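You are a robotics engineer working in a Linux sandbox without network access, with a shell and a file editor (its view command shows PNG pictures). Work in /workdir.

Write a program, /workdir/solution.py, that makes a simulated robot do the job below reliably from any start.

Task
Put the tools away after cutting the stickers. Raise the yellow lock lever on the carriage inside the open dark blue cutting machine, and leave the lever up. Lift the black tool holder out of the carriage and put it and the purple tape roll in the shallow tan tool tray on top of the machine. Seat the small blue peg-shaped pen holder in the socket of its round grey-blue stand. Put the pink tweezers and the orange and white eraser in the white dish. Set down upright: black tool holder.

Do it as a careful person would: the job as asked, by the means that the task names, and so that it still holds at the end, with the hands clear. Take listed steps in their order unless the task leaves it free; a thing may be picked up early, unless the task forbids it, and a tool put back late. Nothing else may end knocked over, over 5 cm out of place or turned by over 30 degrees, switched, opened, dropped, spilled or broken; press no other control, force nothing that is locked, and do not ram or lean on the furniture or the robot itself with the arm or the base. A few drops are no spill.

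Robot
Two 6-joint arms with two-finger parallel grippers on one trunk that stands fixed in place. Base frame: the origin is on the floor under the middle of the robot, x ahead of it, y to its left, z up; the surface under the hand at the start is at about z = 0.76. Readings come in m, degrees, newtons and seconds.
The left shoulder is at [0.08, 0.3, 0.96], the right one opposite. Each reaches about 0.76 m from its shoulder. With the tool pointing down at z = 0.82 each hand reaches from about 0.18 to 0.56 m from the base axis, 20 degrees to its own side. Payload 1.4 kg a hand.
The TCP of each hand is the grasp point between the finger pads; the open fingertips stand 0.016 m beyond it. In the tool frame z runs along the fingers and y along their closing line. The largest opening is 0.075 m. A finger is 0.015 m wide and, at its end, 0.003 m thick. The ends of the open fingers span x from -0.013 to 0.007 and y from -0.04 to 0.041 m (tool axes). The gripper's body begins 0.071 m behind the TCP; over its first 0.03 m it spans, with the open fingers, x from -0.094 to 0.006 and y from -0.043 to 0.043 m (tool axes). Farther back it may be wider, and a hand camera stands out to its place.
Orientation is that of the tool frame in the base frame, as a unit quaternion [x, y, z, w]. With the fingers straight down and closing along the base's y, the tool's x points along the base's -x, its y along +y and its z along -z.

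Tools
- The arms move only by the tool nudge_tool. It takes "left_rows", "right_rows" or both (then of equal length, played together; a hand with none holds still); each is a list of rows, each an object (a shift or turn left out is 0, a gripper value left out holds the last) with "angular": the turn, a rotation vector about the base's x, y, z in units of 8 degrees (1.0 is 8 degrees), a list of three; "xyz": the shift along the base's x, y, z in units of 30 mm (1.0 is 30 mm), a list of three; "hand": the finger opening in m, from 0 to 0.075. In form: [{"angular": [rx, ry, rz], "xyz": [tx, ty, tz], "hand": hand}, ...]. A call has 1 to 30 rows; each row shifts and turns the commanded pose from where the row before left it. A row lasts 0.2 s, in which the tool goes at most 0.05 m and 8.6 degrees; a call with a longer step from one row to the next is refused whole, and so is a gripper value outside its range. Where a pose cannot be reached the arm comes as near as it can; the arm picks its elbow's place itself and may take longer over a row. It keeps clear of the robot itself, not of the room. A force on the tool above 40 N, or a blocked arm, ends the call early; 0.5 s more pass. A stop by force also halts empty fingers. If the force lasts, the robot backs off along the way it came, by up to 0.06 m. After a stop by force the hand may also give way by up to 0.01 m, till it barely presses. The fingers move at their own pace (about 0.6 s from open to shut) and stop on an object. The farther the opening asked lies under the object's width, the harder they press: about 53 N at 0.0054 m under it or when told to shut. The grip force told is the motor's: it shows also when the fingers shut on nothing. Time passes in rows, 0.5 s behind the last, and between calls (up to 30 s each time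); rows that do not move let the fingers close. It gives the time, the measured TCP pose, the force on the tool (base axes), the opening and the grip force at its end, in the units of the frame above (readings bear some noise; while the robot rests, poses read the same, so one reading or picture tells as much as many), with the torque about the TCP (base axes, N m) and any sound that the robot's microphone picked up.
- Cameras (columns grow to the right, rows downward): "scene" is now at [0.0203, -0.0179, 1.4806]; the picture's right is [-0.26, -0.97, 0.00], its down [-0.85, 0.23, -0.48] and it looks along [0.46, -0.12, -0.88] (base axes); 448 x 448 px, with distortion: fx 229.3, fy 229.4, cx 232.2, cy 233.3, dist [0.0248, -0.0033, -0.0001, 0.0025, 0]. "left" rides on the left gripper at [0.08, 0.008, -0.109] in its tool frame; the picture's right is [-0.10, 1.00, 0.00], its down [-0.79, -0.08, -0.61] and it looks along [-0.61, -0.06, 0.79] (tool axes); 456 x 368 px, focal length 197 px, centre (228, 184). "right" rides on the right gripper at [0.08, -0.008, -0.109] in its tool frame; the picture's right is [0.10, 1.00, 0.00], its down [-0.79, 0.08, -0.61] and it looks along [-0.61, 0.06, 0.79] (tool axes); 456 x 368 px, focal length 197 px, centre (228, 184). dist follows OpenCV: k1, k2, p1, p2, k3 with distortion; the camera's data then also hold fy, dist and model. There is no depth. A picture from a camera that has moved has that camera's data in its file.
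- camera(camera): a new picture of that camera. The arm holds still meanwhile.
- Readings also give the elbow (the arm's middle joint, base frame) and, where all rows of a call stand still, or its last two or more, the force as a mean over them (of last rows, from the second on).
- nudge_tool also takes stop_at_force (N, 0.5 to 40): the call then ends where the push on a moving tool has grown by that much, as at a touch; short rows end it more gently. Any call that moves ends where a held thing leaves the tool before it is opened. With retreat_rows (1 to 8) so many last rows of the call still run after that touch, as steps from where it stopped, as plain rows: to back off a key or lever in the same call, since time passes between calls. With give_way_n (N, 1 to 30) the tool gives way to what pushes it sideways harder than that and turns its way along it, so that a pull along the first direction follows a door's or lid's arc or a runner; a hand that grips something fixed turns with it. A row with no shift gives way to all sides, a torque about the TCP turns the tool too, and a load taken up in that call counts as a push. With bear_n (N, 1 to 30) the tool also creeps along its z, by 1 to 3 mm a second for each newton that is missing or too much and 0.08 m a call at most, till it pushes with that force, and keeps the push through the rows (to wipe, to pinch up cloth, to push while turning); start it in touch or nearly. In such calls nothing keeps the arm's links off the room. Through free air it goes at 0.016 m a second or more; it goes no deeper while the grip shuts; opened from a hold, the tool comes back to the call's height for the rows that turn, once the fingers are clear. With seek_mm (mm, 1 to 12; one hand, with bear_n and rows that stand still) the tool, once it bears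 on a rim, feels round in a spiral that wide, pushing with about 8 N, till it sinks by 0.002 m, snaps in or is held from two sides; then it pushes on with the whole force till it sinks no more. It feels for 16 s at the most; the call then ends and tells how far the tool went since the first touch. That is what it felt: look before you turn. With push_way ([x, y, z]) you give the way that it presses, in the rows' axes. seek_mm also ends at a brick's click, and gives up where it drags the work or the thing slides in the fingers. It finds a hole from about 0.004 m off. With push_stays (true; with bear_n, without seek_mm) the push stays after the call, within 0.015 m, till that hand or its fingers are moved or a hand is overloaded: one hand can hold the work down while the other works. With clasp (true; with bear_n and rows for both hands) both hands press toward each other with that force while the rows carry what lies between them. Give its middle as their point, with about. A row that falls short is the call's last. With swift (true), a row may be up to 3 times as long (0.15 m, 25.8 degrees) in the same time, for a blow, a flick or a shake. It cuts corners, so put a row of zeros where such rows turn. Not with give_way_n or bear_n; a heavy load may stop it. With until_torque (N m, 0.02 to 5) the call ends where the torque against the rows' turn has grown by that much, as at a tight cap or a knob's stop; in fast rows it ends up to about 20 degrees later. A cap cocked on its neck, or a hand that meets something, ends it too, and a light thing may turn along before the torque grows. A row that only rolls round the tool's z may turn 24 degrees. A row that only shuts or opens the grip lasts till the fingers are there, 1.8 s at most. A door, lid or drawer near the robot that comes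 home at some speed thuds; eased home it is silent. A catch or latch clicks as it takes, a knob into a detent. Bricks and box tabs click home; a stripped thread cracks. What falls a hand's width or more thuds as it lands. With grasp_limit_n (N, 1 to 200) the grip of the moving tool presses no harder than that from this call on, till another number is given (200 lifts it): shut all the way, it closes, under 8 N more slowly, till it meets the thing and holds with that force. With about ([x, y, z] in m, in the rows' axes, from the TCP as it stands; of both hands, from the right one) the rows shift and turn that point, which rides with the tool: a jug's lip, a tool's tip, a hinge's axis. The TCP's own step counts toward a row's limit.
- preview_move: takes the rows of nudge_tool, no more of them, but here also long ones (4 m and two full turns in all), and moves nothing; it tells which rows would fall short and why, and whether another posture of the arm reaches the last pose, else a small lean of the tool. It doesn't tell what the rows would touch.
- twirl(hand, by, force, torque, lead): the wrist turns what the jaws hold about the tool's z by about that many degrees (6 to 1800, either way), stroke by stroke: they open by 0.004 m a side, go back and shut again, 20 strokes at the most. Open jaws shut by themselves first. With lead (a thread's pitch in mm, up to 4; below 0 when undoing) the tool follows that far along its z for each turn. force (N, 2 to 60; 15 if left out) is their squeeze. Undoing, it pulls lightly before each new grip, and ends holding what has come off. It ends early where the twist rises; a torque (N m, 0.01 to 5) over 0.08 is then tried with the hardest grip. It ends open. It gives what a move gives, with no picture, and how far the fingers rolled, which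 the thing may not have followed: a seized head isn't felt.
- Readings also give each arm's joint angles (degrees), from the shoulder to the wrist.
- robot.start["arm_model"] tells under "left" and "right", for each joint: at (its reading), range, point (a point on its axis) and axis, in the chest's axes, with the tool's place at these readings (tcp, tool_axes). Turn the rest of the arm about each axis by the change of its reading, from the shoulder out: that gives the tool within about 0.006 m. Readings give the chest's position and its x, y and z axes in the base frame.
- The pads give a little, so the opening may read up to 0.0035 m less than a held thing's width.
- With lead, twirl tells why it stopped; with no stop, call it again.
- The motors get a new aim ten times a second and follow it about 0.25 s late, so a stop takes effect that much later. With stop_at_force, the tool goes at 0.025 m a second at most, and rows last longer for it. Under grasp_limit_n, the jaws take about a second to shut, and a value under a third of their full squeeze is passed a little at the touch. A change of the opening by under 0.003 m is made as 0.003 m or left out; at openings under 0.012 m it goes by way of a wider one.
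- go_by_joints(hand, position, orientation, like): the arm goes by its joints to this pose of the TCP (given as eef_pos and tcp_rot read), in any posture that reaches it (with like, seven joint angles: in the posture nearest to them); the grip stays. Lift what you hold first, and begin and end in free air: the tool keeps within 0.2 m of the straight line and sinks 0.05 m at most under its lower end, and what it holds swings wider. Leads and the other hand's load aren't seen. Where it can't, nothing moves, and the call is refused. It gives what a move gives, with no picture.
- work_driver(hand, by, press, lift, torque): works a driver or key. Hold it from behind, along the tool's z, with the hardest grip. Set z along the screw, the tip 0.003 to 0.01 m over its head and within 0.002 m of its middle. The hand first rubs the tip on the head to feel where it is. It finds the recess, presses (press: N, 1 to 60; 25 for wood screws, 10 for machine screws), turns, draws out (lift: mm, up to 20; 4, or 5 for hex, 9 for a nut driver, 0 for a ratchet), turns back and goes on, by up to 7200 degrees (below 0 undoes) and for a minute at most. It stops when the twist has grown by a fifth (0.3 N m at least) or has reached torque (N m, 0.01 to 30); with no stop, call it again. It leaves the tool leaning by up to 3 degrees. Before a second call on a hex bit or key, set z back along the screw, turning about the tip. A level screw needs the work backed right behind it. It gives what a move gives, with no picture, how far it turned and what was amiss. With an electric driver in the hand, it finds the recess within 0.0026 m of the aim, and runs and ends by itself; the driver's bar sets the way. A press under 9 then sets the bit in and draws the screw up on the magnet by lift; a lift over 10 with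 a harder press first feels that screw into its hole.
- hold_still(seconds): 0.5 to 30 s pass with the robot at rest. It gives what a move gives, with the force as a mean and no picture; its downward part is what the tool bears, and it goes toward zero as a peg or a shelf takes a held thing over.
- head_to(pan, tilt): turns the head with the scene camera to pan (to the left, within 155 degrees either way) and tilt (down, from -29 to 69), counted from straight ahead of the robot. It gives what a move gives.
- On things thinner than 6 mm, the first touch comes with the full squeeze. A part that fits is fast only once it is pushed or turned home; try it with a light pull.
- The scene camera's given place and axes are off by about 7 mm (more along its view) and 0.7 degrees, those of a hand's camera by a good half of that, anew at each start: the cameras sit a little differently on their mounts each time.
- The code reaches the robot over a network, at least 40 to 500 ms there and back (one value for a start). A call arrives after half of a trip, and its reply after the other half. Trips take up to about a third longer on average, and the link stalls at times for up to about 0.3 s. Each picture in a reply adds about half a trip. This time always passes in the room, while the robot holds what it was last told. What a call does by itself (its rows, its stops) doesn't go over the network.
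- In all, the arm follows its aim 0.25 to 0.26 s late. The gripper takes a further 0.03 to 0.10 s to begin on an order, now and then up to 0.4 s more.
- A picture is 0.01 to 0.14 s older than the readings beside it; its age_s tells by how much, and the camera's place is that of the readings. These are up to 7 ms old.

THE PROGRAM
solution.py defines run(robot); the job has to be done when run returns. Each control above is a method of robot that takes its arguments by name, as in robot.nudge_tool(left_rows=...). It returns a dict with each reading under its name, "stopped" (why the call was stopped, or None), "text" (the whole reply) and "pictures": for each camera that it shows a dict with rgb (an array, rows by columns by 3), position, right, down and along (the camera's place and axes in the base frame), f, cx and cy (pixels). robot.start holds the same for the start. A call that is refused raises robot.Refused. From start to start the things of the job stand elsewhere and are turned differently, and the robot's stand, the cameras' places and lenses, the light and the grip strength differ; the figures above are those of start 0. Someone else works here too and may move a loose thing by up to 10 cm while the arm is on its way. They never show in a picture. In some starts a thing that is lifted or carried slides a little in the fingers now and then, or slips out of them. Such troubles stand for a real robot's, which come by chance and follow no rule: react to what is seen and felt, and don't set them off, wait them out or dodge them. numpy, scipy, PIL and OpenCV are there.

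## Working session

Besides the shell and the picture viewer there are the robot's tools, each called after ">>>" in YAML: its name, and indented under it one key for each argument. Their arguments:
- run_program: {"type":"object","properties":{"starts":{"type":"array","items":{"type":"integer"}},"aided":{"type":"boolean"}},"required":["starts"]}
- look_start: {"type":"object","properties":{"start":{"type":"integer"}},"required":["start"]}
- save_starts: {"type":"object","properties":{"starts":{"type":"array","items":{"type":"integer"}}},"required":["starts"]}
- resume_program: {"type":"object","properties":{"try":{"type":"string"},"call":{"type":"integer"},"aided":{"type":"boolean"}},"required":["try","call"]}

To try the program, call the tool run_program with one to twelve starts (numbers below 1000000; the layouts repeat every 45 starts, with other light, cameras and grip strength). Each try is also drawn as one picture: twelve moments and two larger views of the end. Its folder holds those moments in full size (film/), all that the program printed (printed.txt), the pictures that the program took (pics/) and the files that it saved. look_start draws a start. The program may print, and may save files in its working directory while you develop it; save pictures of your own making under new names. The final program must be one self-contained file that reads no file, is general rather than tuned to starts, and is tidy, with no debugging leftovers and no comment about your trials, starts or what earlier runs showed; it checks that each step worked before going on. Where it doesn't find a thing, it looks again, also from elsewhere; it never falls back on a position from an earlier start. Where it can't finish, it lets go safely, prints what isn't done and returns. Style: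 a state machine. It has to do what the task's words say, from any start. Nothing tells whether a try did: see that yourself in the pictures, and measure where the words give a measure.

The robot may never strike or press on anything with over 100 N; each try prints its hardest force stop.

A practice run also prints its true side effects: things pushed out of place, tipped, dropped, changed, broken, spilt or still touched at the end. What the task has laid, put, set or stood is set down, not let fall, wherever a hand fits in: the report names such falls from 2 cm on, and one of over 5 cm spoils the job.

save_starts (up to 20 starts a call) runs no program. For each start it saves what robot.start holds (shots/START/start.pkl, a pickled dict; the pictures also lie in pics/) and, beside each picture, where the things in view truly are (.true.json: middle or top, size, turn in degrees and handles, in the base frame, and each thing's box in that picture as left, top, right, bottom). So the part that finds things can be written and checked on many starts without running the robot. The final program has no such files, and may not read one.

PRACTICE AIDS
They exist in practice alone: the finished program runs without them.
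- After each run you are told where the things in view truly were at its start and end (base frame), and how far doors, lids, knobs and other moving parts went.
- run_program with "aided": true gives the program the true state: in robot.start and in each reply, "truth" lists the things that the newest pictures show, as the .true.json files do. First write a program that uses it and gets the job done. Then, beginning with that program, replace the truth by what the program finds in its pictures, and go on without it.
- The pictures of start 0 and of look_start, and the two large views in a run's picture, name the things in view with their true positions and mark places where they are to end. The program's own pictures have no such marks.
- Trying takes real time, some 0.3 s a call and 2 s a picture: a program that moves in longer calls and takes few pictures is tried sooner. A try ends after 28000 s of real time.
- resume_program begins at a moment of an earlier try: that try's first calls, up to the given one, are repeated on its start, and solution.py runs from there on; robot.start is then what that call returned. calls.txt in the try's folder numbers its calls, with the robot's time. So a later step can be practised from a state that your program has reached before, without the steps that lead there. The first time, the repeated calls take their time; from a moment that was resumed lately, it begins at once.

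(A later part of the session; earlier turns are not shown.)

View /workdir/view/b.png

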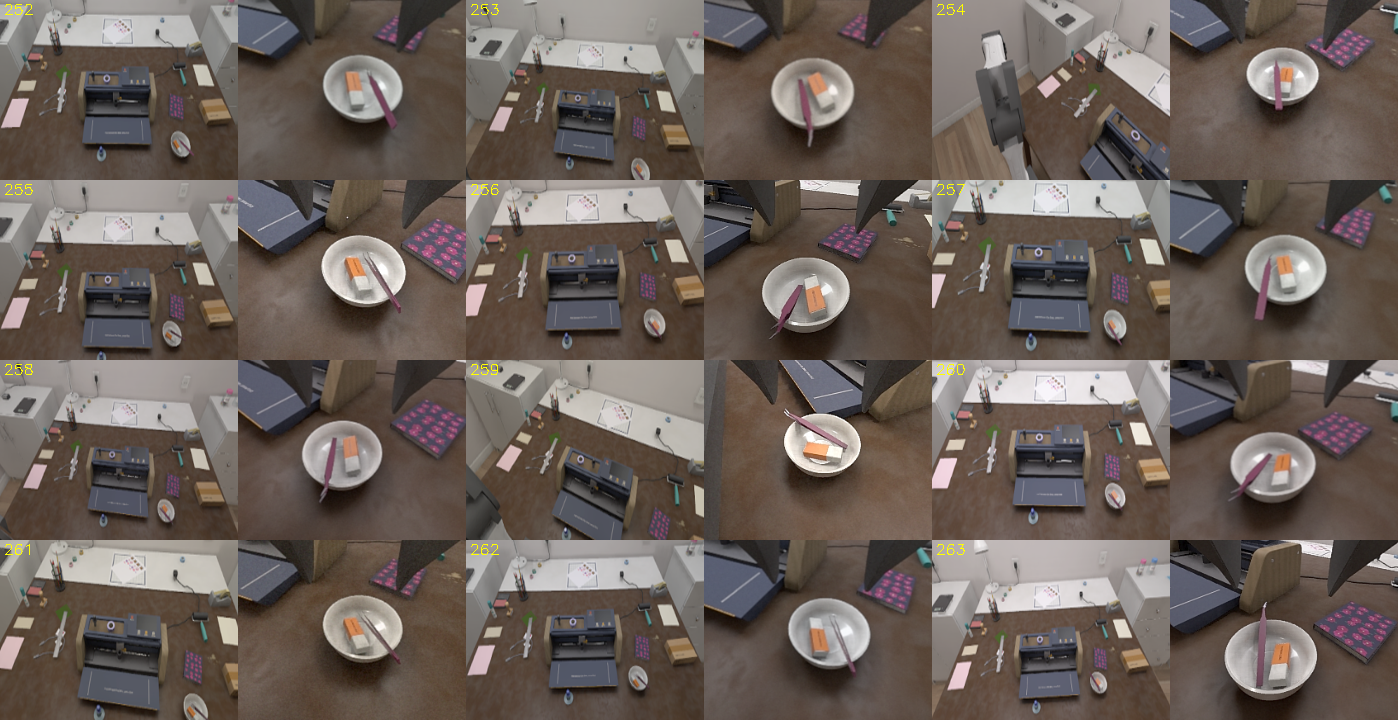

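View /workdir/view/a.png

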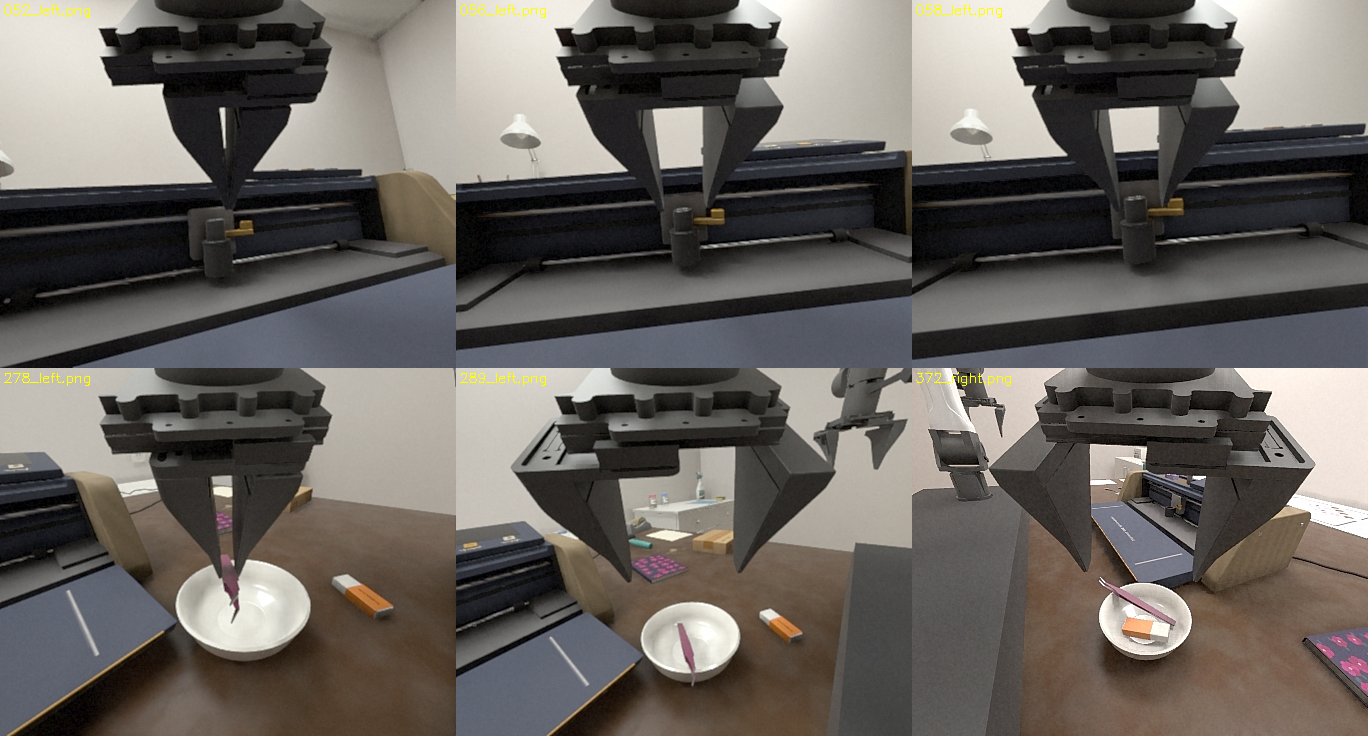

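```bash
cd /workdir && python - <<'E'
import cv2,numpy as np
ims=[]
for n in ('129_left','132_left','171_left','173_left','206_left','372_right'):
    im=cv2.imread(f'/workdir/runs/055_start259/pics/{n}.png')[::-1,::-1].copy(); im=(255*(im/255.)**.65).astype('uint8')
    if n=='372_right': im=cv2.resize(im[100:174,220:312],(456,368),interpolation=cv2.INTER_CUBIC)
    cv2.putText(im,n,(3,14),0,.45,(0,255,255)); ims.append(im)
cv2.imwrite('/workdir/view/a.png',np.vstack([np.hstack(ims[i:i+3]) for i in (0,3)]))
E
for d in runs/051_* runs/052_* runs/053_* runs/055_*; do [ -s $d/printed.txt ] && echo "${d##*start}: $(cut -c10-75 $d/printed.txt | sed 's/the right arm was stopped: stopped in row.*/SLIP/' | tr '\n' '|')"; done; md5sum runs/05[1235]_*/solution.py solution.py | cut -c1-32 | uniq -c; grep -c "open(\|pickle\|# dev" solution.py
```

```text
218: someone has moved the tweezers|
226: the lock lever is not yet at its stop|
231: someone has moved the tweezers|
233: someone has moved the tweezers|
237: the lock lever is not yet at its stop|the fingers did not get the black tool holder|lost sight of the black tool holder|the black tool holder can't be found|
239: someone has moved the pen holder|
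242: SLIP|
247: SLIP|
254: SLIP|
255: someone has moved the tweezers|
257: SLIP|
259: someone has moved the tape roll|SLIP|
     49 b5e9db4ecc9e3d625af13b262e78b406
0
```

View /workdir/view/a.png

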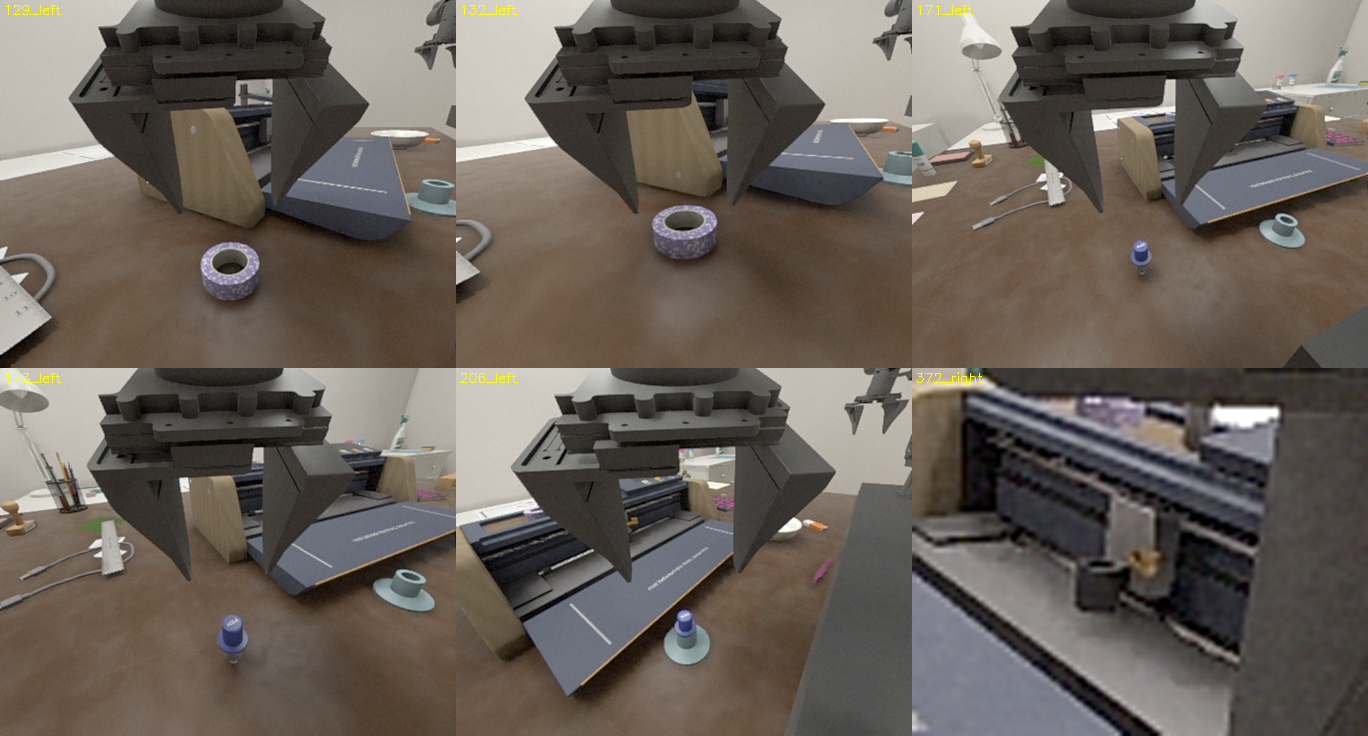

